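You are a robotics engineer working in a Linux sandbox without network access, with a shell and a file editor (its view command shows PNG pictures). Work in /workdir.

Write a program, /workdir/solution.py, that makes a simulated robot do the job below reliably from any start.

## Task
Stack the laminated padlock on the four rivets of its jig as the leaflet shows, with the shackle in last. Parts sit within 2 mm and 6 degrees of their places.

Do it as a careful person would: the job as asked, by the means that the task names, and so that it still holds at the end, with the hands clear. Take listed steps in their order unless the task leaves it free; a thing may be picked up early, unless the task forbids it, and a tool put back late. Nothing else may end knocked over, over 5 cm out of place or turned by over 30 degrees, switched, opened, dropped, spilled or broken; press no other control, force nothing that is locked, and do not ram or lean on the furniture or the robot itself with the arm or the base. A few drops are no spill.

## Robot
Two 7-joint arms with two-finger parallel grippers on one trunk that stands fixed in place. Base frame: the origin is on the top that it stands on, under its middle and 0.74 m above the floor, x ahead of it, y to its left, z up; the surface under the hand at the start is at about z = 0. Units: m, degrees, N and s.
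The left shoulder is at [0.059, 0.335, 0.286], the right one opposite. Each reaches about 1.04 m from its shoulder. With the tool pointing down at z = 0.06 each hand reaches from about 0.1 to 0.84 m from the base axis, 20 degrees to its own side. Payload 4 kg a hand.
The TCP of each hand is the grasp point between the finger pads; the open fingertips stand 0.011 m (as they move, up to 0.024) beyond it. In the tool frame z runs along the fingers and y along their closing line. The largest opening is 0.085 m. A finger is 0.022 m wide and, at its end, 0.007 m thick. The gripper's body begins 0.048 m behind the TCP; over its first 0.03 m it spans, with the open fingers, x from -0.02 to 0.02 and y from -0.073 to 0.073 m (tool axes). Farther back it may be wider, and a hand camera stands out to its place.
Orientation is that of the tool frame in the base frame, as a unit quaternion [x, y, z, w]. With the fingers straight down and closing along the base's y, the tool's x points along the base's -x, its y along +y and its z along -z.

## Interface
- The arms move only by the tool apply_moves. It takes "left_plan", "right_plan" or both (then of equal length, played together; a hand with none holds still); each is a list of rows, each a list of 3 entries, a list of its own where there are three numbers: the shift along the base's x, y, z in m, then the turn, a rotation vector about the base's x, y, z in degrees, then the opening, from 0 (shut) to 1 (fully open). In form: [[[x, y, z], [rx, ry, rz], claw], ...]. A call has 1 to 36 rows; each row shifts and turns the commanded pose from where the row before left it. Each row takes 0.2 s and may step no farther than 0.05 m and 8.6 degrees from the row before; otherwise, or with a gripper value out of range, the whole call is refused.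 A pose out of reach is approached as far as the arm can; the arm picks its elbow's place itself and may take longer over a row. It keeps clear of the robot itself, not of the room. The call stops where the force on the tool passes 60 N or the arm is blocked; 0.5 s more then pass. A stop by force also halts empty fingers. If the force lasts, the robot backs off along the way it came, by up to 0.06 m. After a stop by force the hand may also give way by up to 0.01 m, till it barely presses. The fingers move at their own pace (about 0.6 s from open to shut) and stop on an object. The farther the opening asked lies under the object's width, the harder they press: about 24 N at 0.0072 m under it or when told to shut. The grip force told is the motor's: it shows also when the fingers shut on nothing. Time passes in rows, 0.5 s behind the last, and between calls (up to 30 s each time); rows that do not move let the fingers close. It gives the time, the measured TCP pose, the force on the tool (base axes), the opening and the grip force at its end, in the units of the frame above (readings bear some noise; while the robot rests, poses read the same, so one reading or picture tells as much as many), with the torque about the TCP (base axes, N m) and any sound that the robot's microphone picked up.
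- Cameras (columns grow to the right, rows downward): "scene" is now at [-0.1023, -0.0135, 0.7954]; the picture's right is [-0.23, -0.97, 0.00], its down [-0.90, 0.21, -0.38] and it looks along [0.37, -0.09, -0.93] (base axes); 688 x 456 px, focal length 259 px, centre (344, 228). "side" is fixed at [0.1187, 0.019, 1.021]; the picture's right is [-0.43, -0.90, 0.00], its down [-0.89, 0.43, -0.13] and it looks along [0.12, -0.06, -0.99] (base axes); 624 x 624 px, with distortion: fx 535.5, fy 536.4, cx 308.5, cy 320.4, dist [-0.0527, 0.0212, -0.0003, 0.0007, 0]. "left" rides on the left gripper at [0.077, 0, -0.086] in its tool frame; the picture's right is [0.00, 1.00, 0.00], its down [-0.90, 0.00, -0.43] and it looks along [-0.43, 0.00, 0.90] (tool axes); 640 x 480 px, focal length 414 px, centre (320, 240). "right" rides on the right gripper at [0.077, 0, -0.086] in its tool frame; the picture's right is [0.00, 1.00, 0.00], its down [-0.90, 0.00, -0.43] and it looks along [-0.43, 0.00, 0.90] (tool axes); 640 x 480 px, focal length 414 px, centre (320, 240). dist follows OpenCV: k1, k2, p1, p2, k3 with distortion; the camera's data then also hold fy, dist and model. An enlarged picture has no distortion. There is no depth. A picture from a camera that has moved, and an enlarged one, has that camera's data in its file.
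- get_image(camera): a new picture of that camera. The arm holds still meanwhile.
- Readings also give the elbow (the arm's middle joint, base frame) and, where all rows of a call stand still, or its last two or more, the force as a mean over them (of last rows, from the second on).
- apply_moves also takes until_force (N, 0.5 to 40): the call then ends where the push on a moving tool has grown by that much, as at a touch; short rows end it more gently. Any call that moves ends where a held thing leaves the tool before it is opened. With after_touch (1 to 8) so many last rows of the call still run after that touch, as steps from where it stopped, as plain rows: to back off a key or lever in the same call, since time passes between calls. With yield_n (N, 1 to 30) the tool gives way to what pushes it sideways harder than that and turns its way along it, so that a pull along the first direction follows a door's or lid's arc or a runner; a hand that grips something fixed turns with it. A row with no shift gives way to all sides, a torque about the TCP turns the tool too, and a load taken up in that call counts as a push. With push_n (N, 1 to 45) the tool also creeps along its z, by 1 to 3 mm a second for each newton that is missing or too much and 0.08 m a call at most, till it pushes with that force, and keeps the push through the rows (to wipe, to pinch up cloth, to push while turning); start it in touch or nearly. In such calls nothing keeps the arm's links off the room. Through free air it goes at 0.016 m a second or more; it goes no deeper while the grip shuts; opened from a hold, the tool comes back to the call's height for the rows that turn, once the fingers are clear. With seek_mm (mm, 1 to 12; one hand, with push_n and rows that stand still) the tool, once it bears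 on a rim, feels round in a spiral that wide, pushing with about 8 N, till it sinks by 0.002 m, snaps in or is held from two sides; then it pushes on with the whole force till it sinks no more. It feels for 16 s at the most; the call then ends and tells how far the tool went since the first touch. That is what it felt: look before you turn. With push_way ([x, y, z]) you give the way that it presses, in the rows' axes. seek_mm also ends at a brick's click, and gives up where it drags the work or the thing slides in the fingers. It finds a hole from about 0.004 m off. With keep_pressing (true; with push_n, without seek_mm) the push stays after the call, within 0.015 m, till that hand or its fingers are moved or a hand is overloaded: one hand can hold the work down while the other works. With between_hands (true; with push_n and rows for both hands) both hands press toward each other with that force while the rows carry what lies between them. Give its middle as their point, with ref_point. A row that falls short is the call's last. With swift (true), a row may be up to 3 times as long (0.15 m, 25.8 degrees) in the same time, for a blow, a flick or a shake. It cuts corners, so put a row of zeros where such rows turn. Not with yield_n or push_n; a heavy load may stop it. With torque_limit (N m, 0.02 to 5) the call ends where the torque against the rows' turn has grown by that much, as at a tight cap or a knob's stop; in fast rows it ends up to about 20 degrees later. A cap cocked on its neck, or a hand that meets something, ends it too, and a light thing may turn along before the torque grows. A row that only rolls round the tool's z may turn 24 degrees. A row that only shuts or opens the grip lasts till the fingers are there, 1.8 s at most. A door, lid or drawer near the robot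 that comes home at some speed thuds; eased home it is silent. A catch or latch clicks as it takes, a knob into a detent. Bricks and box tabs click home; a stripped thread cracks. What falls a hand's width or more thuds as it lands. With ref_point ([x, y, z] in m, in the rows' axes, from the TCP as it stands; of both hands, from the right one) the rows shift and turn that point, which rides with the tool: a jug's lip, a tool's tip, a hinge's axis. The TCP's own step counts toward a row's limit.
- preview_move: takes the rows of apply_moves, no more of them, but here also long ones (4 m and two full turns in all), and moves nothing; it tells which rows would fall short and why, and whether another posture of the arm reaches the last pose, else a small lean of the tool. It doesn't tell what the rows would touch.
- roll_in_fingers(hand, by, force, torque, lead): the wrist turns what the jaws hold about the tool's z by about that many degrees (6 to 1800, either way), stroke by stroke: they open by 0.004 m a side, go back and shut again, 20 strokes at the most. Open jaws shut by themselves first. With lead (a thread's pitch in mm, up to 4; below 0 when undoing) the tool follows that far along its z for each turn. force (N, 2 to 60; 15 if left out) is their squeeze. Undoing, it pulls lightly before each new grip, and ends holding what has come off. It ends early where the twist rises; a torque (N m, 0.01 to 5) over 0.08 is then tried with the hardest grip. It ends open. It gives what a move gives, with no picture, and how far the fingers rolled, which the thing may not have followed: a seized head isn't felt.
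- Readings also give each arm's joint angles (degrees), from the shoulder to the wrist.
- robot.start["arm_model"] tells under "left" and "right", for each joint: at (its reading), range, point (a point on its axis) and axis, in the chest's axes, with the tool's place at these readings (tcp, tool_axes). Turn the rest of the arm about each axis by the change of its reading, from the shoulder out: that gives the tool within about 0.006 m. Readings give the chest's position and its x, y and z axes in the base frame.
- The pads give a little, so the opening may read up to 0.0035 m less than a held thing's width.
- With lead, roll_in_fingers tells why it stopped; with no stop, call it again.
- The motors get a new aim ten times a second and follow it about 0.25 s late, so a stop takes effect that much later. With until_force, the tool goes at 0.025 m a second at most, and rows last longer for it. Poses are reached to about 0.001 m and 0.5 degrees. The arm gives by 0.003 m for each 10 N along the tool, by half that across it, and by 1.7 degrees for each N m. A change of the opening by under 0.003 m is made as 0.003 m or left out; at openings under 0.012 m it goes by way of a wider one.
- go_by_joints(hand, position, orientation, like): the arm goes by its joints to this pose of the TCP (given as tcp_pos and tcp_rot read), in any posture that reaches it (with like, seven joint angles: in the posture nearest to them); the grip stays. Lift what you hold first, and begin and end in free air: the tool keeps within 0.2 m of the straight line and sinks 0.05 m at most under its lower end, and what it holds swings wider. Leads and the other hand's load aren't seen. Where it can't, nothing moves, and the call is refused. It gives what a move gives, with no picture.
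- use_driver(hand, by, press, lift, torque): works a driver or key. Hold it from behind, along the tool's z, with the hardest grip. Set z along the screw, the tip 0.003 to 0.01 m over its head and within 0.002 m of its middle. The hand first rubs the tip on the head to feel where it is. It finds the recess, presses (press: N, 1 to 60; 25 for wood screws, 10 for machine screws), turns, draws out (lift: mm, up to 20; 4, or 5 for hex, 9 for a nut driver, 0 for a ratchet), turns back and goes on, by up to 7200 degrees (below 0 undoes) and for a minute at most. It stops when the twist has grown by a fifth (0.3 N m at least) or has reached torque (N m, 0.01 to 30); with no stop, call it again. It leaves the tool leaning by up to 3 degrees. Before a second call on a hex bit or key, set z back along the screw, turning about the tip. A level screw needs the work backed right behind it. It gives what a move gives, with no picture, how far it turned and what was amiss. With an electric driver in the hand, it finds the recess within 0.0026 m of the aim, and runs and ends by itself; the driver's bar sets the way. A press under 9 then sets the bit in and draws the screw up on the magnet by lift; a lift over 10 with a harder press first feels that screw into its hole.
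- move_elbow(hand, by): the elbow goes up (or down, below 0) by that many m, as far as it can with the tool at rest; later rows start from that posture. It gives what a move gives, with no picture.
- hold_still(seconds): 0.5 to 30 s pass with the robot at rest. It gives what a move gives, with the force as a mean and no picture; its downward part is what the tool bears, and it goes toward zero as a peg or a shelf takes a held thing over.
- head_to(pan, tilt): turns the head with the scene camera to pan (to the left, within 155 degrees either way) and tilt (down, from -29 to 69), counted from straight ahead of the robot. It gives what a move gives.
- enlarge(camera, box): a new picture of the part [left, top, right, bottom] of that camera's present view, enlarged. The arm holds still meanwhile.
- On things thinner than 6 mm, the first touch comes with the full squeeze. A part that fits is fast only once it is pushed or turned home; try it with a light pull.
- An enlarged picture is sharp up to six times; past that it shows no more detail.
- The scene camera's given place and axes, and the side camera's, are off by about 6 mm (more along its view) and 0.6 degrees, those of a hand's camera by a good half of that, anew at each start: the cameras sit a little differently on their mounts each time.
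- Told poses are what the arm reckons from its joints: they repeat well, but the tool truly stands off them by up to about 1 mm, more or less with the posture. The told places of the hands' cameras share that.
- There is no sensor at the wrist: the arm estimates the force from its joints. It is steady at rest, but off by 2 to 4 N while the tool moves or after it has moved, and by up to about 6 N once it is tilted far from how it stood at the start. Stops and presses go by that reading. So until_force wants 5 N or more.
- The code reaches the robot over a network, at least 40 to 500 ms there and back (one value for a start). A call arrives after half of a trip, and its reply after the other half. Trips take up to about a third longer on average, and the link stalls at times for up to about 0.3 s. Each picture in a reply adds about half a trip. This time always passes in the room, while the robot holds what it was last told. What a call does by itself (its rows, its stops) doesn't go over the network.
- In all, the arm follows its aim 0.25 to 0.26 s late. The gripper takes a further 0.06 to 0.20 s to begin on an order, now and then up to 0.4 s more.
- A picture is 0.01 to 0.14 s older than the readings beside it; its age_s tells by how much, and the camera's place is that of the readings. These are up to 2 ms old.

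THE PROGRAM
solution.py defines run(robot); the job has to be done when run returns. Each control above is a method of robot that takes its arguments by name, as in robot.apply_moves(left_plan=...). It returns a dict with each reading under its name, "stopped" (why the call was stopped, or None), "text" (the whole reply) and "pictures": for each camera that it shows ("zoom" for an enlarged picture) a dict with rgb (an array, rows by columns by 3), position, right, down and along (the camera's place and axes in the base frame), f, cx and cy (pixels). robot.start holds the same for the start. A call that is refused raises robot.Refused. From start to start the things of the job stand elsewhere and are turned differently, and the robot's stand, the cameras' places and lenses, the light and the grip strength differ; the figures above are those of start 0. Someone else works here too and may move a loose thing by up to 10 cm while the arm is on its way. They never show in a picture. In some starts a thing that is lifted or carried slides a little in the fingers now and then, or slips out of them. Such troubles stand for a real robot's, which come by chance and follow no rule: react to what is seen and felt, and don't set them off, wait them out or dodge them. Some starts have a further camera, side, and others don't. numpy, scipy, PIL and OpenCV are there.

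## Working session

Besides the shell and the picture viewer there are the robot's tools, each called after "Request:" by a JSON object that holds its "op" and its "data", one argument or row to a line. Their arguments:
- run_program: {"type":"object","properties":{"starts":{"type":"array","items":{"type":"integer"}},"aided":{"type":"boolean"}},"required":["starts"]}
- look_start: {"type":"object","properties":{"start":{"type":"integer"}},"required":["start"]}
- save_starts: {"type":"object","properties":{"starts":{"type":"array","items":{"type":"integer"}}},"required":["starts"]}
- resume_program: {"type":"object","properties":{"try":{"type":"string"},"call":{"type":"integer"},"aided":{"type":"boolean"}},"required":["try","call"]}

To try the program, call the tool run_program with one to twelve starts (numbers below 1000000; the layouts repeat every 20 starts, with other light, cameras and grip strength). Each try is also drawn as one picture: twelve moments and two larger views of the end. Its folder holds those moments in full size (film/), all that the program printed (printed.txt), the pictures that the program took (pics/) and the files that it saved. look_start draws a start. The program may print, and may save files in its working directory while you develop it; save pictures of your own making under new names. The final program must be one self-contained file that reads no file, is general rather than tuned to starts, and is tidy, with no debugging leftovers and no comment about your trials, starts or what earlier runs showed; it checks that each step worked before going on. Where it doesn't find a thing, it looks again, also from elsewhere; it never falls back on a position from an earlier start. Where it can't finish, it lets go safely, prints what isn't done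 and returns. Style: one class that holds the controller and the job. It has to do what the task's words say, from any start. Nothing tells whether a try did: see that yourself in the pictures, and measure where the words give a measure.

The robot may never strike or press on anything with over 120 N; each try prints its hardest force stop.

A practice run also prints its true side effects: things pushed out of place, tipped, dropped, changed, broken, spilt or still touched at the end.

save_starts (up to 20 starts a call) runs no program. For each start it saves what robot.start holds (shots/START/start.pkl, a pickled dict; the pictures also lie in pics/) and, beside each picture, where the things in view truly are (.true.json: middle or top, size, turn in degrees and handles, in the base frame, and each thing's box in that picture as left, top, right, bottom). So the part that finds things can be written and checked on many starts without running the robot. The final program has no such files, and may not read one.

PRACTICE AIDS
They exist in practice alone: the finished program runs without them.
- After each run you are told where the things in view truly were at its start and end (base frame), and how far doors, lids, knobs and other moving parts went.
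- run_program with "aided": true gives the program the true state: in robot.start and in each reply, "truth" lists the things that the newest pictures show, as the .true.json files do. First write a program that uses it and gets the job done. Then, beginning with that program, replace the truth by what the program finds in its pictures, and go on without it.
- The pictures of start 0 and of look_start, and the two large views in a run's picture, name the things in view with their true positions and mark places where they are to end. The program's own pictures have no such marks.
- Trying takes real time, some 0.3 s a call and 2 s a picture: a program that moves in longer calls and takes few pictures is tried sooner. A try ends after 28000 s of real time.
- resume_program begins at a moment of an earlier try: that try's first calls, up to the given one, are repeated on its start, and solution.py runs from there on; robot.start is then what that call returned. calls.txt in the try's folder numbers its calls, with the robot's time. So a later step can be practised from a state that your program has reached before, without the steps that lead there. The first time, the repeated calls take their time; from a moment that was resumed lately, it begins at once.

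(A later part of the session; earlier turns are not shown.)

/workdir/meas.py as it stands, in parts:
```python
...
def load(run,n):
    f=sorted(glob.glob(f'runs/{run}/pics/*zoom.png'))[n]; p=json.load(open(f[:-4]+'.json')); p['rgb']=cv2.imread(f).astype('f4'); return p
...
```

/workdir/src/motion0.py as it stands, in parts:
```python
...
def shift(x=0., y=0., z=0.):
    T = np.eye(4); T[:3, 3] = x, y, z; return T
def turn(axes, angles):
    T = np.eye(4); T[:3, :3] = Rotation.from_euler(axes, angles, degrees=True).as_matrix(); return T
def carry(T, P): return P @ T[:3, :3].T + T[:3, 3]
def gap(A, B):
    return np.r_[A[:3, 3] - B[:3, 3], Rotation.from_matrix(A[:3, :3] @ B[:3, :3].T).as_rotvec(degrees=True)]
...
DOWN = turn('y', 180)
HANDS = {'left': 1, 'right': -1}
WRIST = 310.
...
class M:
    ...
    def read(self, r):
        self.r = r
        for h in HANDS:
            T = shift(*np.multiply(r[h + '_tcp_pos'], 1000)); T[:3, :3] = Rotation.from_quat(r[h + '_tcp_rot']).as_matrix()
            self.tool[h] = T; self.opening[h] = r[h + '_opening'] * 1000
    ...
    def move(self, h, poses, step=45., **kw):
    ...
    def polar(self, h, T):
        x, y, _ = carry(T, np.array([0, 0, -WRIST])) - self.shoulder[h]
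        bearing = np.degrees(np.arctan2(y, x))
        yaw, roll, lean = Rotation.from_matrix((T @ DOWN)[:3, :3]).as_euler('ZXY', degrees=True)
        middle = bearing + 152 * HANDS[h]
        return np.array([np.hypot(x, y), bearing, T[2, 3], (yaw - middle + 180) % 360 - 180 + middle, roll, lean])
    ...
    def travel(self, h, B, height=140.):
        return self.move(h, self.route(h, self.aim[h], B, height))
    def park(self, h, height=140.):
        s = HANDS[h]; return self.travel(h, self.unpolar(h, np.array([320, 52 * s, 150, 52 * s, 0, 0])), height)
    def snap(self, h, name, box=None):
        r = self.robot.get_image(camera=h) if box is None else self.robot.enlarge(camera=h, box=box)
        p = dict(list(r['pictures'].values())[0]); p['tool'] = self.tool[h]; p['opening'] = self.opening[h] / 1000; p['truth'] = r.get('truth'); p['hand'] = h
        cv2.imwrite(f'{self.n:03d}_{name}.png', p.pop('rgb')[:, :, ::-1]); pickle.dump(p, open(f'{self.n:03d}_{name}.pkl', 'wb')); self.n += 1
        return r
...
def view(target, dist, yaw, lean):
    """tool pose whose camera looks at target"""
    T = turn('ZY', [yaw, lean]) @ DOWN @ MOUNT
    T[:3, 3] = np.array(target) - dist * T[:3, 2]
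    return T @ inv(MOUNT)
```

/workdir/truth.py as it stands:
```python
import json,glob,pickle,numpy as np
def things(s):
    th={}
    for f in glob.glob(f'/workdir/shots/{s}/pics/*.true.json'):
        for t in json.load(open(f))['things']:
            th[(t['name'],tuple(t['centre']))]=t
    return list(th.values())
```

View /workdir/pics/m.png

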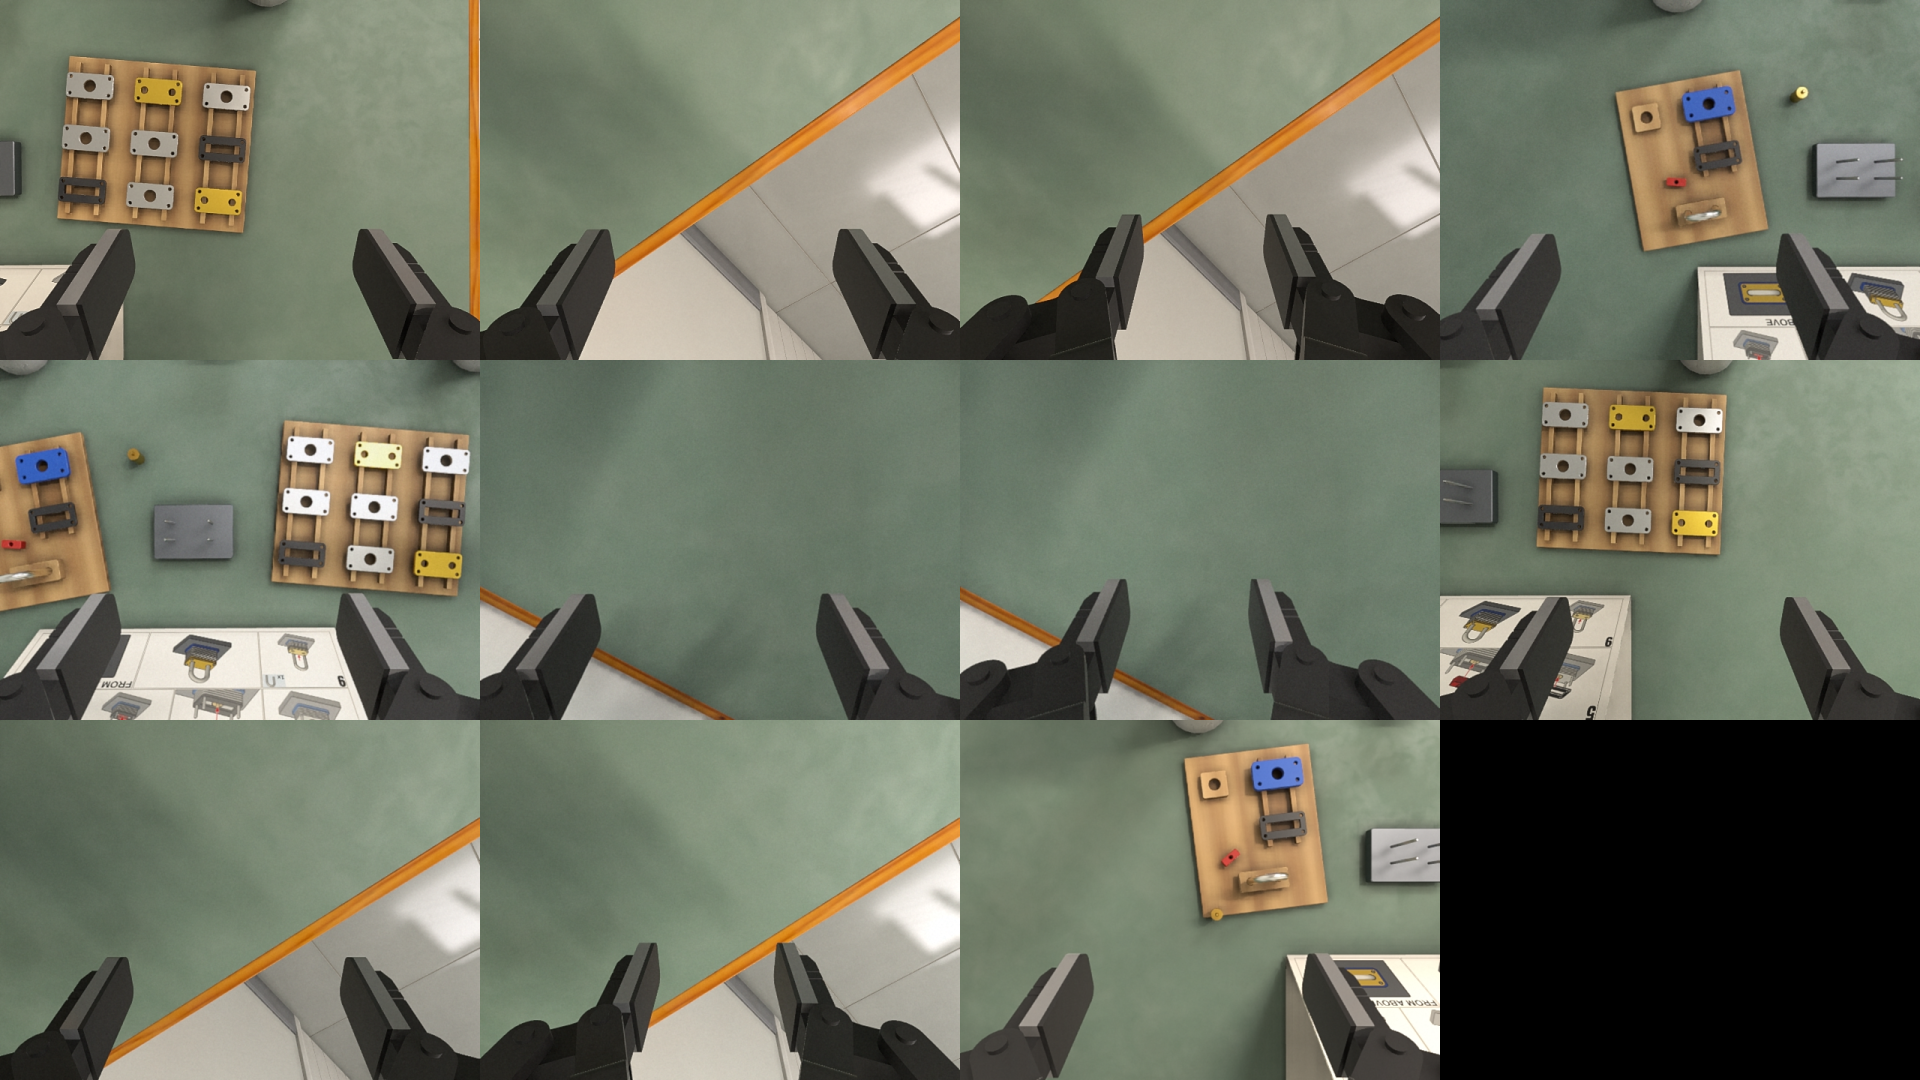

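View /workdir/runs/012_start20/film.png

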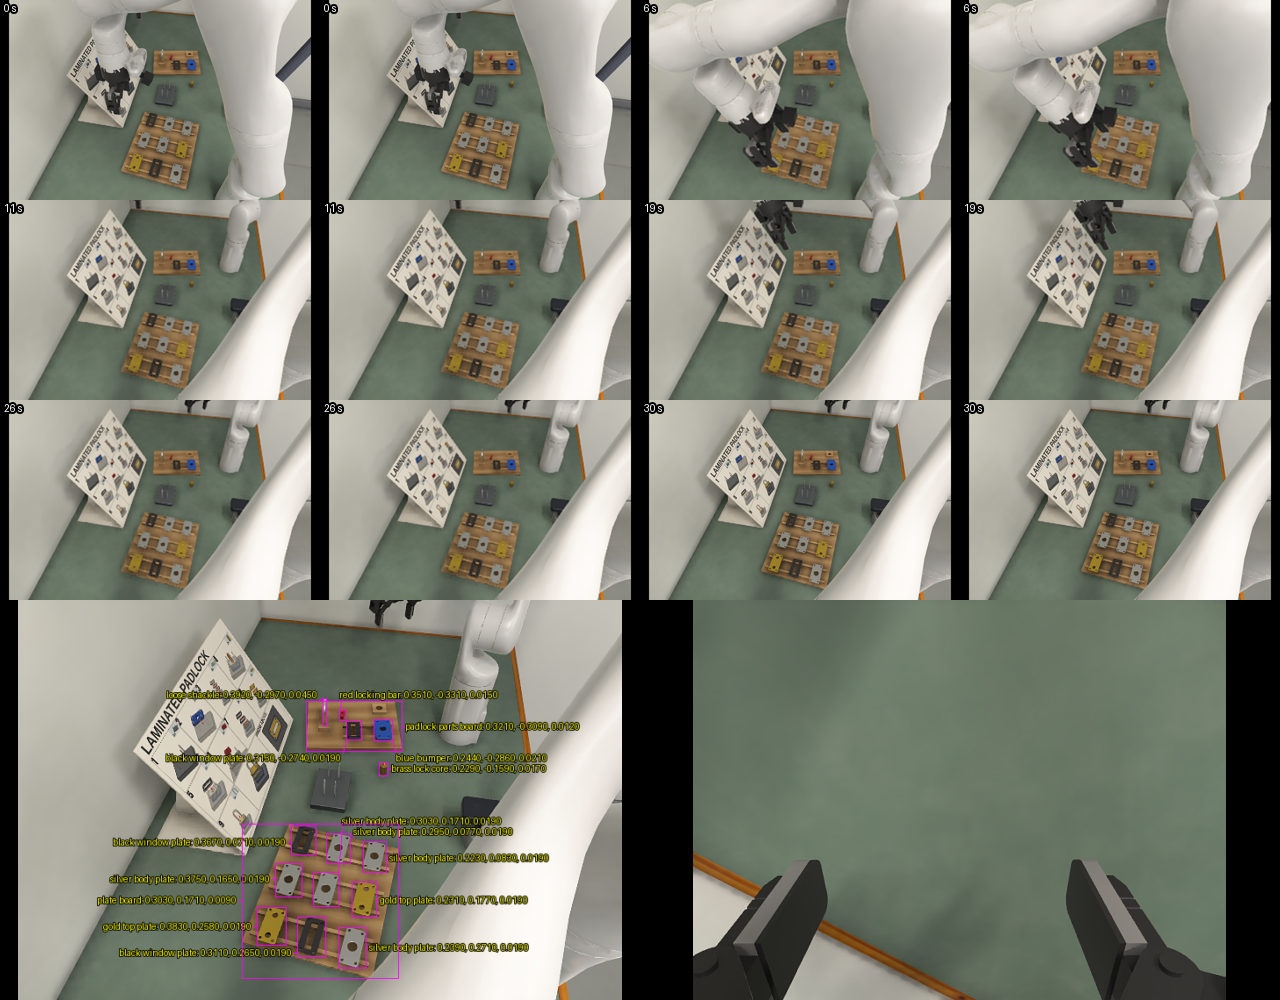

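```bash
cd /workdir && cat src/motion0.py > solution.py; cat >> solution.py <<'EOF'
def run(robot):
    m=M(robot); th={}
    for h in HANDS: m.move(h,[shift(z=max(0,330-m.aim[h][2,3]))@m.aim[h]])
    for h,ys in (('left',[290]),('right',[-330,-20])):
        for y in ys:
            m.travel(h,view([350,y,0],450,0,25.5),330)
            r=m.snap(h,'survey')
            for t in r['truth']: th[t['name']]=np.array(t['centre'])*1000
            if y!=-20:
                m.snap(h,'fz',[0,240,320,480]); m.snap(h,'fz',[320,240,640,480])
        if h=='left': m.park(h,280)
    jig=[v for k,v in th.items() if 'jig' in k][0]; print(th.keys(),jig)
    h='right'; box=[160,120,480,360]
    if abs(jig[0]-335)<10:
        for d,yaw,lean in ((260,0,0),(260,-90,0),(260,-180,-10),(380,-90,20),(240,0,20)):
            m.travel(h,view([jig[0],jig[1],30],d,yaw,lean),130); m.snap(h,'jig',box if d>300 else [120,90,520,390]); m.snap(h,'fing')
        for name in ('loose shackle','brass lock core','red locking bar','blue bumper'):
            c=th[name]
            if np.hypot(c[0]-60,c[1]+333)<250: continue
            for d,yaw,lean in ((190,0,0),(190,-90,0),(190,-30,-20),(190,0,20)):
                m.travel(h,view(c,d,yaw,lean),110); m.snap(h,name.split()[0],[200,150,440,330] if 'loose' not in name and 'blue' not in name else box)
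    m.park(h,200)
EOF
python3 -c "
import truth
for s in range(20):
    t=truth.things(s); print(s,[ (x['name'][:5],x['centre']) for x in t if 'jig' in x['name'] or 'core' in x['name']])
"
```

```text
0 [('brass', [0.229, -0.159, 0.017])]
1 [('brass', [0.368, -0.304, 0.026])]
2 [('brass', [0.182, -0.024, 0.017])]
3 [('brass', [0.153, -0.081, 0.017]), ('rivet', [0.285, -0.03, 0.034])]
4 [('brass', [0.202, -0.264, 0.026]), ('rivet', [0.335, 0.02, 0.034])]
5 [('brass', [0.454, -0.465, 0.017])]
6 [('brass', [0.249, -0.078, 0.017])]
7 [('brass', [0.221, -0.398, 0.017])]
8 [('brass', [0.168, -0.003, 0.017]), ('rivet', [0.285, -0.03, 0.034])]
9 [('brass', [0.196, -0.089, 0.017]), ('rivet', [0.285, -0.03, 0.034])]
10 [('brass', [0.221, -0.444, 0.017]), ('rivet', [0.285, -0.03, 0.034])]
11 [('brass', [0.366, -0.12, 0.017])]
12 [('brass', [0.212, -0.008, 0.017]), ('rivet', [0.285, -0.03, 0.034])]
13 [('brass', [0.356, -0.103, 0.017])]
14 [('brass', [0.4, -0.111, 0.017])]
15 [('brass', [0.541, -0.374, 0.017])]
16 [('brass', [0.37, -0.188, 0.026])]
17 [('brass', [0.414, -0.124, 0.017])]
18 [('brass', [0.436, -0.43, 0.017])]
19 [('brass', [0.34, -0.358, 0.008])]
```

Request:
{"op": "run_program", "data": {
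  "starts": [40,24,27,32,34,35,38,39],
  "aided": true
}}

```text
start 40: the program ran to its end; ended at 60 s after 45 calls; force stops 0; side effects: none; picture: runs/013_start40/film.png
truly, at the start (base frame, m): blue bumper middle [0.244, -0.286, 0.021], turned -80.0 degrees; silver body plate middle [0.223, 0.083, 0.019], turned -95.0 degrees; silver body plate middle [0.375, 0.165, 0.019], turned -95.0 degrees; silver body plate middle [0.239, 0.271, 0.019], turned -95.0 degrees; silver body plate middle [0.295, 0.077, 0.019], turned -95.0 degrees; silver body plate middle [0.303, 0.171, 0.019], turned -95.0 degrees; black window plate middle [0.367, 0.071, 0.019], turned -95.0 degrees; black window plate middle [0.311, 0.265, 0.019], turned -95.0 degrees; black window plate middle [0.315, -0.274, 0.019], turned -80.0 degrees; gold top plate middle [0.231, 0.177, 0.019], turned -95.0 degrees; gold top plate middle [0.383, 0.258, 0.019], turned -95.0 degrees; brass lock core middle [0.229, -0.159, 0.017], turned 17.0 degrees; red locking bar middle [0.351, -0.331, 0.015], turned 85.0 degrees; loose shackle middle [0.392, -0.297, 0.045], turned -80.0 degrees; laminated padlock leaflet middle [0.569, -0.091, 0.133], turned -90.0 degrees; plate board middle [0.303, 0.171, 0.009], turned -95.0 degrees
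truly, at the end (base frame, m): blue bumper middle [0.244, -0.286, 0.021], turned -80.0 degrees; silver body plate middle [0.223, 0.083, 0.019], turned -95.0 degrees; silver body plate middle [0.375, 0.165, 0.019], turned -95.0 degrees; silver body plate middle [0.239, 0.271, 0.019], turned -95.0 degrees; silver body plate middle [0.295, 0.077, 0.019], turned -95.0 degrees; silver body plate middle [0.303, 0.171, 0.019], turned -95.0 degrees; black window plate middle [0.367, 0.071, 0.019], turned -95.0 degrees; black window plate middle [0.311, 0.265, 0.019], turned -95.0 degrees; black window plate middle [0.315, -0.274, 0.019], turned -80.0 degrees; gold top plate middle [0.231, 0.177, 0.019], turned -95.0 degrees; gold top plate middle [0.383, 0.258, 0.019], turned -95.0 degrees; brass lock core middle [0.229, -0.159, 0.017], turned 17.0 degrees; red locking bar middle [0.351, -0.331, 0.015], turned 85.0 degrees; loose shackle middle [0.392, -0.297, 0.045], turned -80.0 degrees; padlock parts board middle [0.321, -0.309, 0.012], turned -80.0 degrees; plate board middle [0.303, 0.171, 0.009], turned -95.0 degrees
dict_keys(['blue bumper', 'silver body plate', 'black window plate', 'gold top plate', 'brass lock core', 'red locking bar', 'loose shackle', 'laminated padlock leaflet', 'plate board', 'padlock parts board', 'rivet jig']) [335. -80.  34.]
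  short right None [  0.6  -5.4  16.5   2.6   2.6 -11. ] clock: 52.6
left_tcp_pos: [0.2572, 0.5846, 0.1492]
left_tcp_rot: [-0.439, 0.898, 0.001, -0.001]
left_ft_force: [-0.1, -1.0, -0.1]
left_ft_torque: [0.16, -0.11, 0.03]
left_opening: 0.0853
left_grip_for

start 24: the program ran to its end; ended at 73 s after 53 calls; force stops 0; side effects: none; picture: runs/013_start24/film.png
truly, at the start (base frame, m): blue bumper middle [0.233, -0.141, 0.021], turned -93.0 degrees; silver body plate middle [0.25, 0.132, 0.019], turned -86.0 degrees; silver body plate middle [0.386, 0.237, 0.019], turned -86.0 degrees; silver body plate middle [0.236, 0.32, 0.019], turned -86.0 degrees; silver body plate middle [0.322, 0.138, 0.019], turned -86.0 degrees; silver body plate middle [0.314, 0.231, 0.019], turned -86.0 degrees; black window plate middle [0.393, 0.143, 0.019], turned -86.0 degrees; black window plate middle [0.307, 0.325, 0.019], turned -86.0 degrees; black window plate middle [0.305, -0.145, 0.019], turned -93.0 degrees; gold top plate middle [0.243, 0.226, 0.019], turned -86.0 degrees; gold top plate middle [0.379, 0.33, 0.019], turned -86.0 degrees; brass lock core middle [0.201, -0.264, 0.026], turned 86.0 degrees; red locking bar middle [0.299, -0.233, 0.015], turned -93.0 degrees; loose shackle middle [0.374, -0.185, 0.045], turned -93.0 degrees; laminated padlock leaflet middle [0.569, 0.035, 0.133], turned -92.0 degrees; padlock parts board middle [0.302, -0.181, 0.012], turned -93.0 degrees
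truly, at the end (base frame, m): blue bumper middle [0.233, -0.141, 0.021], turned -93.0 degrees; silver body plate middle [0.25, 0.132, 0.019], turned -86.0 degrees; silver body plate middle [0.386, 0.237, 0.019], turned -86.0 degrees; silver body plate middle [0.236, 0.32, 0.019], turned -86.0 degrees; silver body plate middle [0.322, 0.138, 0.019], turned -86.0 degrees; silver body plate middle [0.314, 0.231, 0.019], turned -86.0 degrees; black window plate middle [0.393, 0.143, 0.019], turned -86.0 degrees; black window plate middle [0.307, 0.325, 0.019], turned -86.0 degrees; black window plate middle [0.305, -0.145, 0.019], turned -93.0 degrees; gold top plate middle [0.243, 0.226, 0.019], turned -86.0 degrees; gold top plate middle [0.379, 0.33, 0.019], turned -86.0 degrees; brass lock core middle [0.201, -0.264, 0.026], turned 86.0 degrees; red locking bar middle [0.299, -0.233, 0.015], turned -93.0 degrees; loose shackle middle [0.374, -0.185, 0.045], turned -93.0 degrees; padlock parts board middle [0.302, -0.181, 0.012], turned -93.0 degrees; plate board middle [0.314, 0.231, 0.009], turned -86.0 degrees
dict_keys(['blue bumper', 'silver body plate', 'black window plate', 'gold top plate', 'brass lock core', 'red locking bar', 'loose shackle', 'laminated padlock leaflet', 'plate board', 'padlock parts board', 'rivet jig']) [335.  20.  34.]
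  short right None [ 1.6  1.1  9.2 -0.4  0.3  0. ] clock: 55.1
left_tcp_pos: [0.2565, 0.5849, 0.1495]
left_tcp_rot: [-0.438, 0.899, -0.002, 0.0]
left_ft_force: [0.2, -0.2, 0.5]
left_ft_torque: [0.11, -0.11, 0.12]
left_opening: 0.0852
left_grip_force: 
  short right stopped in row 11 (right hand): the arm was blocked (upper arm on something outside); the commanded pose is now the measured one [ 86.8 263.   50.5   7.    9.5  31. ] clock: 72.9
left_tcp_pos: [0.2565, 0.5848, 0.1494]
left_tcp_rot: [-0.438, 0.899, -0.002, 0.0]
left_ft_force: [0.3, -0.4, 0.6]
left_ft_torque: [0.16, -0.06, 0.1]
left_opening: 0.0852
left_grip_force: 0

start 27: the program ran to its end; ended at 67 s after 45 calls; force stops 0; side effects: none; picture: runs/013_start27/film.png
truly, at the start (base frame, m): blue bumper middle [0.228, -0.247, 0.021], turned -88.0 degrees; silver body plate middle [0.212, 0.099, 0.019], turned -103.0 degrees; silver body plate middle [0.373, 0.159, 0.019], turned -103.0 degrees; silver body plate middle [0.253, 0.283, 0.019], turned -103.0 degrees; silver body plate middle [0.282, 0.084, 0.019], turned -103.0 degrees; silver body plate middle [0.303, 0.175, 0.019], turned -103.0 degrees; black window plate middle [0.353, 0.068, 0.019], turned -103.0 degrees; black window plate middle [0.324, 0.267, 0.019], turned -103.0 degrees; black window plate middle [0.3, -0.244, 0.019], turned -88.0 degrees; gold top plate middle [0.233, 0.191, 0.019], turned -103.0 degrees; gold top plate middle [0.394, 0.251, 0.019], turned -103.0 degrees; brass lock core middle [0.221, -0.398, 0.017], turned 13.0 degrees; red locking bar middle [0.348, -0.302, 0.015], turned -80.0 degrees; loose shackle middle [0.373, -0.277, 0.045], turned -88.0 degrees; laminated padlock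 leaflet middle [0.575, -0.115, 0.133], turned -91.0 degrees; padlock parts board middle [0.301, -0.28, 0.012], turned -88.0 degrees
truly, at the end (base frame, m): blue bumper middle [0.228, -0.247, 0.021], turned -88.0 degrees; silver body plate middle [0.212, 0.099, 0.019], turned -103.0 degrees; silver body plate middle [0.373, 0.159, 0.019], turned -103.0 degrees; silver body plate middle [0.253, 0.283, 0.019], turned -103.0 degrees; silver body plate middle [0.282, 0.084, 0.019], turned -103.0 degrees; silver body plate middle [0.303, 0.175, 0.019], turned -103.0 degrees; black window plate middle [0.353, 0.068, 0.019], turned -103.0 degrees; black window plate middle [0.324, 0.267, 0.019], turned -103.0 degrees; black window plate middle [0.3, -0.244, 0.019], turned -88.0 degrees; gold top plate middle [0.233, 0.191, 0.019], turned -103.0 degrees; gold top plate middle [0.394, 0.251, 0.019], turned -103.0 degrees; brass lock core middle [0.221, -0.398, 0.017], turned 13.0 degrees; red locking bar middle [0.348, -0.302, 0.015], turned -80.0 degrees; loose shackle middle [0.373, -0.277, 0.045], turned -88.0 degrees; padlock parts board middle [0.301, -0.28, 0.012], turned -88.0 degrees; plate board middle [0.303, 0.175, 0.009], turned -103.0 degrees
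dict_keys(['blue bumper', 'silver body plate', 'black window plate', 'gold top plate', 'brass lock core', 'red locking bar', 'loose shackle', 'laminated padlock leaflet', 'plate board', 'padlock parts board', 'rivet jig']) [335. -80.  34.]
  short right None [-0.5 -4.1 16.8  1.2  1.6 -5.8] clock: 59.2
left_tcp_pos: [0.2569, 0.5845, 0.1504]
left_tcp_rot: [-0.437, 0.9, 0.0, 0.0]
left_ft_force: [0.7, 0.2, 0.7]
left_ft_torque: [0.14, 0.17, -0.16]
left_opening: 0.0853
left_grip_force: 0.0
le

start 32: the program ran to its end; ended at 25 s after 14 calls; force stops 0; side effects: none; picture: runs/013_start32/film.png
truly, at the start (base frame, m): blue bumper middle [0.179, -0.217, 0.021], turned -93.0 degrees; silver body plate middle [0.194, 0.123, 0.019], turned -82.0 degrees; silver body plate middle [0.324, 0.236, 0.019], turned -82.0 degrees; silver body plate middle [0.168, 0.309, 0.019], turned -82.0 degrees; silver body plate middle [0.265, 0.133, 0.019], turned -82.0 degrees; silver body plate middle [0.252, 0.226, 0.019], turned -82.0 degrees; black window plate middle [0.336, 0.142, 0.019], turned -82.0 degrees; black window plate middle [0.239, 0.319, 0.019], turned -82.0 degrees; black window plate middle [0.251, -0.221, 0.019], turned -93.0 degrees; gold top plate middle [0.181, 0.216, 0.019], turned -82.0 degrees; gold top plate middle [0.311, 0.329, 0.019], turned -82.0 degrees; brass lock core middle [0.212, -0.008, 0.017], turned -36.0 degrees; red locking bar middle [0.233, -0.301, 0.015], turned -84.0 degrees; loose shackle middle [0.321, -0.26, 0.045], turned -93.0 degrees; laminated padlock leaflet middle [0.506, -0.006, 0.133], turned -88.0 degrees; rivet jig middle [0.285, -0.03, 0.034], turned -90.0 degrees
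truly, at the end (base frame, m): blue bumper middle [0.179, -0.217, 0.021], turned -93.0 degrees; silver body plate middle [0.194, 0.123, 0.019], turned -82.0 degrees; silver body plate middle [0.324, 0.236, 0.019], turned -82.0 degrees; silver body plate middle [0.168, 0.309, 0.019], turned -82.0 degrees; silver body plate middle [0.265, 0.133, 0.019], turned -82.0 degrees; silver body plate middle [0.252, 0.226, 0.019], turned -82.0 degrees; black window plate middle [0.336, 0.142, 0.019], turned -82.0 degrees; black window plate middle [0.239, 0.319, 0.019], turned -82.0 degrees; black window plate middle [0.251, -0.221, 0.019], turned -93.0 degrees; gold top plate middle [0.181, 0.216, 0.019], turned -82.0 degrees; gold top plate middle [0.311, 0.329, 0.019], turned -82.0 degrees; brass lock core middle [0.212, -0.008, 0.017], turned -36.0 degrees; red locking bar middle [0.233, -0.301, 0.015], turned -84.0 degrees; loose shackle middle [0.321, -0.26, 0.045], turned -93.0 degrees; padlock parts board middle [0.249, -0.256, 0.012], turned -93.0 degrees; plate board middle [0.252, 0.226, 0.009], turned -82.0 degrees
dict_keys(['blue bumper', 'silver body plate', 'black window plate', 'gold top plate', 'brass lock core', 'red locking bar', 'loose shackle', 'laminated padlock leaflet', 'plate board', 'padlock parts board', 'rivet jig']) [285. -30.  34.]

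start 34: the program ran to its end; ended at 23 s after 14 calls; force stops 0; side effects: none; picture: runs/013_start34/film.png
truly, at the start (base frame, m): blue bumper middle [0.185, -0.205, 0.021], turned -87.0 degrees; silver body plate middle [0.177, 0.092, 0.019], turned -94.0 degrees; silver body plate middle [0.328, 0.175, 0.019], turned -94.0 degrees; silver body plate middle [0.191, 0.279, 0.019], turned -94.0 degrees; silver body plate middle [0.249, 0.087, 0.019], turned -94.0 degrees; silver body plate middle [0.256, 0.18, 0.019], turned -94.0 degrees; black window plate middle [0.321, 0.081, 0.019], turned -94.0 degrees; black window plate middle [0.263, 0.274, 0.019], turned -94.0 degrees; black window plate middle [0.257, -0.201, 0.019], turned -87.0 degrees; gold top plate middle [0.184, 0.186, 0.019], turned -94.0 degrees; gold top plate middle [0.335, 0.269, 0.019], turned -94.0 degrees; brass lock core middle [0.4, -0.111, 0.017], turned -164.0 degrees; red locking bar middle [0.309, -0.284, 0.015], turned 95.0 degrees; loose shackle middle [0.331, -0.233, 0.045], turned -87.0 degrees; laminated padlock leaflet middle [0.531, -0.047, 0.133], turned -91.0 degrees; rivet jig middle [0.285, -0.03, 0.034], turned -90.0 degrees
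truly, at the end (base frame, m): blue bumper middle [0.185, -0.205, 0.021], turned -87.0 degrees; silver body plate middle [0.177, 0.092, 0.019], turned -94.0 degrees; silver body plate middle [0.328, 0.175, 0.019], turned -94.0 degrees; silver body plate middle [0.191, 0.279, 0.019], turned -94.0 degrees; silver body plate middle [0.249, 0.087, 0.019], turned -94.0 degrees; silver body plate middle [0.256, 0.18, 0.019], turned -94.0 degrees; black window plate middle [0.321, 0.081, 0.019], turned -94.0 degrees; black window plate middle [0.263, 0.274, 0.019], turned -94.0 degrees; black window plate middle [0.257, -0.201, 0.019], turned -87.0 degrees; gold top plate middle [0.184, 0.186, 0.019], turned -94.0 degrees; gold top plate middle [0.335, 0.269, 0.019], turned -94.0 degrees; brass lock core middle [0.4, -0.111, 0.017], turned -164.0 degrees; red locking bar middle [0.309, -0.284, 0.015], turned 95.0 degrees; loose shackle middle [0.331, -0.233, 0.045], turned -87.0 degrees; padlock parts board middle [0.259, -0.237, 0.012], turned -87.0 degrees; plate board middle [0.256, 0.18, 0.009], turned -94.0 degrees
dict_keys(['blue bumper', 'silver body plate', 'black window plate', 'gold top plate', 'brass lock core', 'red locking bar', 'loose shackle', 'laminated padlock leaflet', 'plate board', 'padlock parts board', 'rivet jig']) [285. -30.  34.]

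start 35: the program ran to its end; ended at 70 s after 45 calls; force stops 0; side effects: none; picture: runs/013_start35/film.png
truly, at the start (base frame, m): blue bumper middle [0.222, -0.253, 0.021], turned -86.0 degrees; silver body plate middle [0.214, 0.088, 0.019], turned -99.0 degrees; silver body plate middle [0.37, 0.159, 0.019], turned -99.0 degrees; silver body plate middle [0.242, 0.274, 0.019], turned -99.0 degrees; silver body plate middle [0.285, 0.077, 0.019], turned -99.0 degrees; silver body plate middle [0.299, 0.17, 0.019], turned -99.0 degrees; black window plate middle [0.356, 0.066, 0.019], turned -99.0 degrees; black window plate middle [0.313, 0.263, 0.019], turned -99.0 degrees; black window plate middle [0.294, -0.249, 0.019], turned -86.0 degrees; gold top plate middle [0.228, 0.181, 0.019], turned -99.0 degrees; gold top plate middle [0.384, 0.252, 0.019], turned -99.0 degrees; brass lock core middle [0.541, -0.374, 0.017], turned 41.0 degrees; red locking bar middle [0.305, -0.305, 0.015], turned -1.0 degrees; loose shackle middle [0.368, -0.28, 0.045], turned -86.0 degrees; plate board middle [0.299, 0.17, 0.009], turned -99.0 degrees; laminated padlock leaflet middle [0.555, -0.09, 0.133], turned -90.0 degrees
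truly, at the end (base frame, m): blue bumper middle [0.222, -0.253, 0.021], turned -86.0 degrees; silver body plate middle [0.214, 0.088, 0.019], turned -99.0 degrees; silver body plate middle [0.37, 0.159, 0.019], turned -99.0 degrees; silver body plate middle [0.242, 0.274, 0.019], turned -99.0 degrees; silver body plate middle [0.285, 0.077, 0.019], turned -99.0 degrees; silver body plate middle [0.299, 0.17, 0.019], turned -99.0 degrees; black window plate middle [0.356, 0.066, 0.019], turned -99.0 degrees; black window plate middle [0.313, 0.263, 0.019], turned -99.0 degrees; black window plate middle [0.294, -0.249, 0.019], turned -86.0 degrees; gold top plate middle [0.228, 0.181, 0.019], turned -99.0 degrees; gold top plate middle [0.384, 0.252, 0.019], turned -99.0 degrees; brass lock core middle [0.541, -0.374, 0.017], turned 41.0 degrees; red locking bar middle [0.305, -0.305, 0.015], turned -1.0 degrees; loose shackle middle [0.368, -0.28, 0.045], turned -86.0 degrees; padlock parts board middle [0.296, -0.285, 0.012], turned -86.0 degrees; plate board middle [0.299, 0.17, 0.009], turned -99.0 degrees
dict_keys(['blue bumper', 'silver body plate', 'black window plate', 'gold top plate', 'brass lock core', 'red locking bar', 'loose shackle', 'laminated padlock leaflet', 'plate board', 'padlock parts board', 'rivet jig']) [335. -80.  34.]
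  short right stopped in row 11 (right hand): the arm was blocked (forearm on something outside); the commanded pose is now the measured one [-23.    2.8  14.8   0.   -0.7  -0.5] clock: 66.1
left_tcp_pos: [0.257, 0.5846, 0.1502]
left_tcp_rot: [-0.439, 0.898, -0.002, -0.001]
left_ft_force: [2.9, 0.1, -0.7]
left_ft_torque: [-0.23, 0.4, -0.1]
left_opening: 0.0851
left_grip_force:

start 38: the program ran to its end; ended at 19 s after 14 calls; force stops 0; side effects: none; picture: runs/013_start38/film.png
truly, at the start (base frame, m): blue bumper middle [0.182, -0.314, 0.021], turned -88.0 degrees; silver body plate middle [0.167, 0.011, 0.019], turned -99.0 degrees; silver body plate middle [0.325, 0.08, 0.019], turned -99.0 degrees; silver body plate middle [0.198, 0.196, 0.019], turned -99.0 degrees; silver body plate middle [0.239, -0.001, 0.019], turned -99.0 degrees; silver body plate middle [0.254, 0.092, 0.019], turned -99.0 degrees; black window plate middle [0.31, -0.012, 0.019], turned -99.0 degrees; black window plate middle [0.269, 0.185, 0.019], turned -99.0 degrees; black window plate middle [0.254, -0.311, 0.019], turned -88.0 degrees; gold top plate middle [0.182, 0.103, 0.019], turned -99.0 degrees; gold top plate middle [0.34, 0.173, 0.019], turned -99.0 degrees; brass lock core middle [0.436, -0.43, 0.017], turned 130.0 degrees; red locking bar middle [0.257, -0.398, 0.015], turned -88.0 degrees; loose shackle middle [0.327, -0.343, 0.045], turned -88.0 degrees; laminated padlock leaflet middle [0.521, -0.131, 0.133], turned -88.0 degrees; plate board middle [0.254, 0.092, 0.009], turned -99.0 degrees
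truly, at the end (base frame, m): blue bumper middle [0.182, -0.314, 0.021], turned -88.0 degrees; silver body plate middle [0.167, 0.011, 0.019], turned -99.0 degrees; silver body plate middle [0.325, 0.08, 0.019], turned -99.0 degrees; silver body plate middle [0.198, 0.196, 0.019], turned -99.0 degrees; silver body plate middle [0.239, -0.001, 0.019], turned -99.0 degrees; silver body plate middle [0.254, 0.092, 0.019], turned -99.0 degrees; black window plate middle [0.31, -0.012, 0.019], turned -99.0 degrees; black window plate middle [0.269, 0.185, 0.019], turned -99.0 degrees; black window plate middle [0.254, -0.311, 0.019], turned -88.0 degrees; gold top plate middle [0.182, 0.103, 0.019], turned -99.0 degrees; gold top plate middle [0.34, 0.173, 0.019], turned -99.0 degrees; brass lock core middle [0.436, -0.43, 0.017], turned 130.0 degrees; red locking bar middle [0.257, -0.398, 0.015], turned -88.0 degrees; loose shackle middle [0.327, -0.343, 0.045], turned -88.0 degrees; padlock parts board middle [0.255, -0.346, 0.012], turned -88.0 degrees
  short right None [ 2.250e+01 -1.134e+02 -1.200e+00  0.000e+00  2.000e-01  1.000e-01] clock: 14.1
left_tcp_pos: [0.2567, 0.5845, 0.1499]
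left_tcp_rot: [-0.439, 0.898, 0.001, 0.001]
left_ft_force: [0.6, 0.0, -1.2]
left_ft_torque: [0.07, 0.03, 0.02]
left_opening: 0.0853
left_grip_force: 
dict_keys(['blue bumper', 'silver body plate', 'black window plate', 'gold top plate', 'brass lock core', 'red locking bar', 'loose shackle', 'plate board', 'padlock parts board', 'laminated padlock leaflet', 'rivet jig']) [ 285. -130.   34.]

start 39: the program ran to its end; ended at 20 s after 14 calls; force stops 0; side effects: none; picture: runs/013_start39/film.png
truly, at the start (base frame, m): blue bumper middle [0.182, -0.19, 0.021], turned -96.0 degrees; silver body plate middle [0.182, 0.12, 0.019], turned -92.0 degrees; silver body plate middle [0.329, 0.21, 0.019], turned -92.0 degrees; silver body plate middle [0.188, 0.308, 0.019], turned -92.0 degrees; silver body plate middle [0.254, 0.118, 0.019], turned -92.0 degrees; silver body plate middle [0.257, 0.212, 0.019], turned -92.0 degrees; black window plate middle [0.326, 0.116, 0.019], turned -92.0 degrees; black window plate middle [0.259, 0.306, 0.019], turned -92.0 degrees; black window plate middle [0.254, -0.197, 0.019], turned -96.0 degrees; gold top plate middle [0.185, 0.214, 0.019], turned -92.0 degrees; gold top plate middle [0.331, 0.304, 0.019], turned -92.0 degrees; brass lock core middle [0.34, -0.358, 0.008], turned -8.0 degrees; red locking bar middle [0.245, -0.285, 0.015], turned -96.0 degrees; loose shackle middle [0.322, -0.24, 0.045], turned -96.0 degrees; laminated padlock leaflet middle [0.52, -0.035, 0.133], turned -92.0 degrees; plate board middle [0.257, 0.212, 0.009], turned -92.0 degrees
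truly, at the end (base frame, m): blue bumper middle [0.182, -0.19, 0.021], turned -96.0 degrees; silver body plate middle [0.182, 0.12, 0.019], turned -92.0 degrees; silver body plate middle [0.329, 0.21, 0.019], turned -92.0 degrees; silver body plate middle [0.188, 0.308, 0.019], turned -92.0 degrees; silver body plate middle [0.254, 0.118, 0.019], turned -92.0 degrees; silver body plate middle [0.257, 0.212, 0.019], turned -92.0 degrees; black window plate middle [0.326, 0.116, 0.019], turned -92.0 degrees; black window plate middle [0.259, 0.306, 0.019], turned -92.0 degrees; black window plate middle [0.254, -0.197, 0.019], turned -96.0 degrees; gold top plate middle [0.185, 0.214, 0.019], turned -92.0 degrees; gold top plate middle [0.331, 0.304, 0.019], turned -92.0 degrees; brass lock core middle [0.34, -0.358, 0.008], turned -8.0 degrees; red locking bar middle [0.245, -0.285, 0.015], turned -96.0 degrees; loose shackle middle [0.322, -0.24, 0.045], turned -96.0 degrees; padlock parts board middle [0.25, -0.233, 0.012], turned -96.0 degrees; plate board middle [0.257, 0.212, 0.009], turned -92.0 degrees
dict_keys(['blue bumper', 'silver body plate', 'black window plate', 'gold top plate', 'brass lock core', 'red locking bar', 'loose shackle', 'laminated padlock leaflet', 'plate board', 'padlock parts board', 'rivet jig']) [285. -30.  34.]
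```

```bash
cd /workdir && head -c 1500 runs/013_start38/calls.txt; echo; python3 - <<'EOF'
import pickle,numpy as np
np.set_printoptions(precision=0,suppress=True,linewidth=200)
for s in range(20):
    r=pickle.load(open(f'shots/{s}/start.pkl','rb'))
    print(s,*[ (np.array(r[h+'_tcp_pos'])*1000, np.array(r[h+'_joint angles'])) for h in ('left','right')])
EOF
```

```text
1 1.0 s apply_moves
2 2.1 s apply_moves
3 4.4 s apply_moves
4 4.6 s get_image
5 4.9 s enlarge
6 5.2 s enlarge
7 8.8 s apply_moves
8 11.1 s apply_moves
9 11.2 s get_image
10 11.5 s enlarge
11 11.8 s enlarge
12 14.1 s apply_moves
13 14.3 s get_image
14 18.5 s apply_moves

0 (array([538., 204., 244.]), array([-13.,  36., -48.,  80.,  27.,  76., 143.])) (array([ 500., -212.,  300.]), array([-21.,  33., -62.,  81.,  29.,  83., 140.]))
1 (array([418., 191., 294.]), array([-12.,  16., -42.,  95.,  11.,  74., 147.])) (array([ 438., -140.,  306.]), array([ -2.,  21., -40.,  87.,  14.,  78., 140.]))
2 (array([473., 267., 322.]), array([-30.,  24., -58.,  85.,  21.,  82., 151.])) (array([ 496., -223.,  252.]), array([-19.,  30., -52.,  88.,  25.,  73., 144.]))
3 (array([470., 272., 348.]), array([-30.,  23., -57.,  81.,  19.,  86., 154.])) (array([ 433., -154.,  331.]), array([ -6.,  19., -44.,  84.,  13.,  82., 142.]))
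4 (array([377., 263., 315.]), array([-53.,  30., -97., 101.,  30.,  84., 131.])) (array([455., -66., 262.]), array([ 19.,  27., -22.,  83.,  10.,  73., 138.]))
5 (array([543.,  22., 336.]), array([ 25.,  39., -18.,  46.,  12.,  96., 142.])) (array([ 371., -272.,  348.]), array([118., -31.,  72., 100.,  29.,  91., 132.]))
6 (array([420., 186., 256.]), array([ -6.,  17., -36.,  99.,  11.,  67., 147.])) (array([ 431., -160.,  327.]), array([ -7.,  18., -44.,  86.,  13.,  81., 143.]))
7 (array([430., 164., 278.]), array([ -4.,  19., -38.,  94.,  12.,  72., 144.])) (array([ 464., -283.,  270.]), array([-41.,  40., -84.,  94.,  41.,  84., 133.]))
8 (array([539., 281., 275.]), array([-31.,  44., -74.,  79.,  42.,  87., 140.])) (array([ 447., -107.,  294.]), array([  8.,  23., -33.,  84.,  13.,  77., 138.]))
9 (array([478., 260., 248.]), array([-16.,  23., -36.,  94.,  14.,  68., 157.])) (array([ 432., -157.,  252.]), array([ -5.,  22., -41.,  96.,  16.,  68., 140.]))
10 (array([492., 300., 304.]), array([-32.,  27., -56.,  84.,  22.,  80., 155.])) (array([ 438., -138.,  344.]), array([ -1.,  20., -41.,  80.,  13.,  84., 141.]))
11 (array([474., 265., 256.]), array([-31.,  30., -60.,  93.,  27.,  73., 145.])) (array([ 433., -156.,  291.]), array([ -5.,  20., -41.,  91.,  13.,  74., 142.]))
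12 (array([465., 281., 292.]), array([-36.,  27., -64.,  91.,  24.,  78., 149.])) (array([ 435., -149.,  307.]), array([ -3.,  20., -41.,  88.,  13.,  78., 142.]))
13 (array([427., 174., 269.]), array([ -4.,  18., -36.,  96.,  11.,  70., 146.])) (array([ 423., -181.,  326.]), array([-13.,  17., -47.,  89.,  12.,  80., 145.]))
14 (array([482., 250., 342.]), array([-26.,  25., -58.,  79.,  21.,  86., 150.])) (array([ 523., -268.,  254.]), array([-25.,  34., -54.,  84.,  28.,  76., 148.]))
15 (array([522., 152., 244.]), array([ -4.,  34., -42.,  80.,  23.,  74., 140.])) (array([ 426., -174.,  309.]), array([-11.,  18., -45.,  91.,  13.,  77., 144.]))
16 (array([479., 256., 261.]), array([-32.,  34., -68.,  92.,  32.,  77., 140.])) (array([ 434., -151.,  298.]), array([ -5.,  20., -43.,  89.,  14.,  76., 141.]))
17 (array([430., 162., 272.]), array([  0.,  18., -32.,  94.,  10.,  70., 146.])) (array([ 428., -169.,  333.]), array([-10.,  18., -45.,  86.,  13.,  82., 144.]))
18 (array([542.,  38., 337.]), array([ 26.,  37., -12.,  49.,   7.,  94., 145.])) (array([ 447., -439.,  261.]), array([  27.,   22.,   60.,   99.,  -20.,   71., -142.]))
19 (array([408., 212., 316.]), array([-36.,  29., -84.,  94.,  29.,  84., 130.])) (array([ 500., -213.,  252.]), array([-16.,  30., -49.,  87.,  24.,  73., 144.]))
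```

View /workdir/runs/013_start38/film.png

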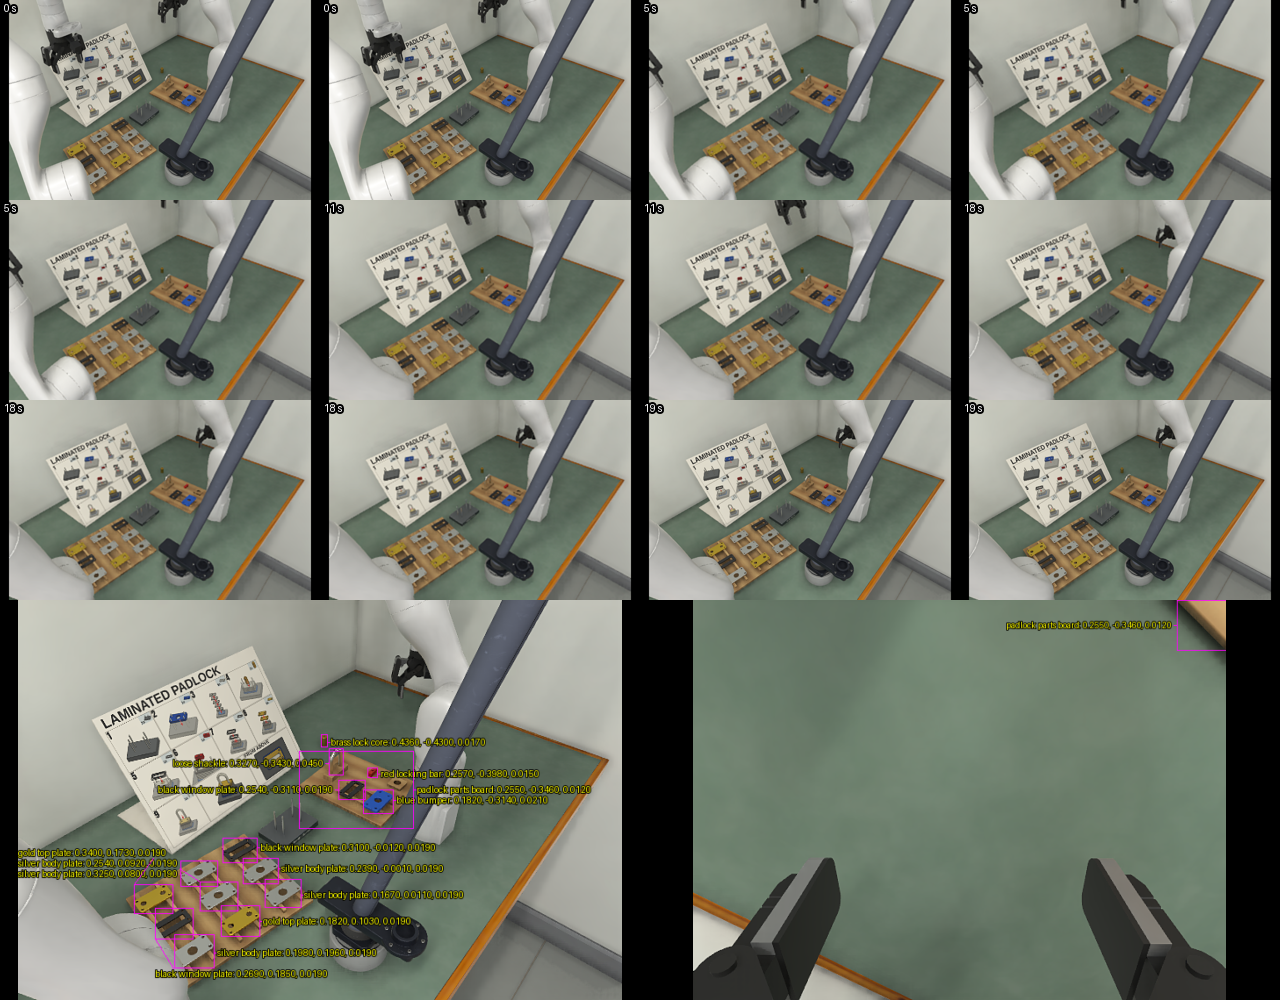

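```bash
cd /workdir && cat >> src/motion0.py <<'EOF'
UPPER, FORE = 421., 314.
def posture(m, h, T):
    side = np.diag([1., -HANDS[h], 1.])
    x, y, z = side @ (carry(T, np.array([0, 0, -WRIST])) - m.shoulder[h])
    d = np.clip(np.sqrt(x * x + y * y + z * z), 120, UPPER + FORE - .1)
    bend = np.degrees(np.arccos((d * d - UPPER**2 - FORE**2) / (2 * UPPER * FORE)))
    lift = np.degrees(np.arctan2(np.hypot(x, y), z) - np.arccos((d * d + UPPER**2 - FORE**2) / (2 * d * UPPER)))
    bearing = np.degrees(np.arctan2(y, x))
    a, b, c = Rotation.from_matrix(turn('ZY', [bearing, lift + bend])[:3, :3].T @ side @ T[:3, :3] @ side).as_euler('ZYZ', degrees=True)
    if abs(a) > 90: a, b, c = a - 180 * np.sign(a), -b, c + 180
    return np.array([bearing, lift, 0, bend, -a, b, -c % 360 - 180])
EOF
sed -i 's/middle = bearing + 152 \* HANDS\[h\]/middle = bearing + 180 * HANDS[h]/; s/np.array(\[320, 52 \* s, 150, 52 \* s, 0, 0\])/np.array([320, 50 * s, 150, 110 * s, 0, 0])/' src/motion0.py
cat src/motion0.py > solution.py; cat >> solution.py <<'EOF'
np.set_printoptions(precision=0,suppress=True,linewidth=200)
def run(robot):
    m=M(robot)
    def log(h,s): print(h[0],s,np.array(m.r[h+'_joint angles']),posture(m,h,m.tool[h]),np.array(m.r[h+'_elbow'])*1000,m.r['clock'])
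    for h in HANDS: m.move(h,[shift(z=max(0,330-m.aim[h][2,3]))@m.aim[h]])
    for h,s in HANDS.items():
        T=view([350,330*s,0],450,35*s,25.5); log(h,'start')
        try:
            r=robot.go_by_joints(hand=h,position=(T[:3,3]/1000).tolist(),orientation=Rotation.from_matrix(T[:3,:3]).as_quat().tolist(),like=posture(m,h,T).tolist())
            m.read(r); m.aim[h]=T; print(r['stopped'],(gap(m.tool[h],T)*10))
        except robot.Refused as e: print('refused',e); return
        log(h,'joints'); m.snap(h,'survey')
        m.travel(h,view([350,90*s,0],450,0,25.5),330); log(h,'view2'); m.snap(h,'survey')
        if h=='left': m.park(h); log(h,'park')
    h='right'
    for x,y,z,yaw in ((330,-50,110,0),(300,-200,100,-180),(330,-50,110,-180),(330,-300,110,-180),(330,-50,110,-90),(400,-400,110,-270),(330,-50,110,0),(250,200,100,0),(330,-50,110,0)):
        m.travel(h,shift(x,y,z)@turn('z',yaw)@DOWN); log(h,f'{x},{y},{yaw}')
    m.park(h); log(h,'park')
EOF
```

```text
(no output)
```

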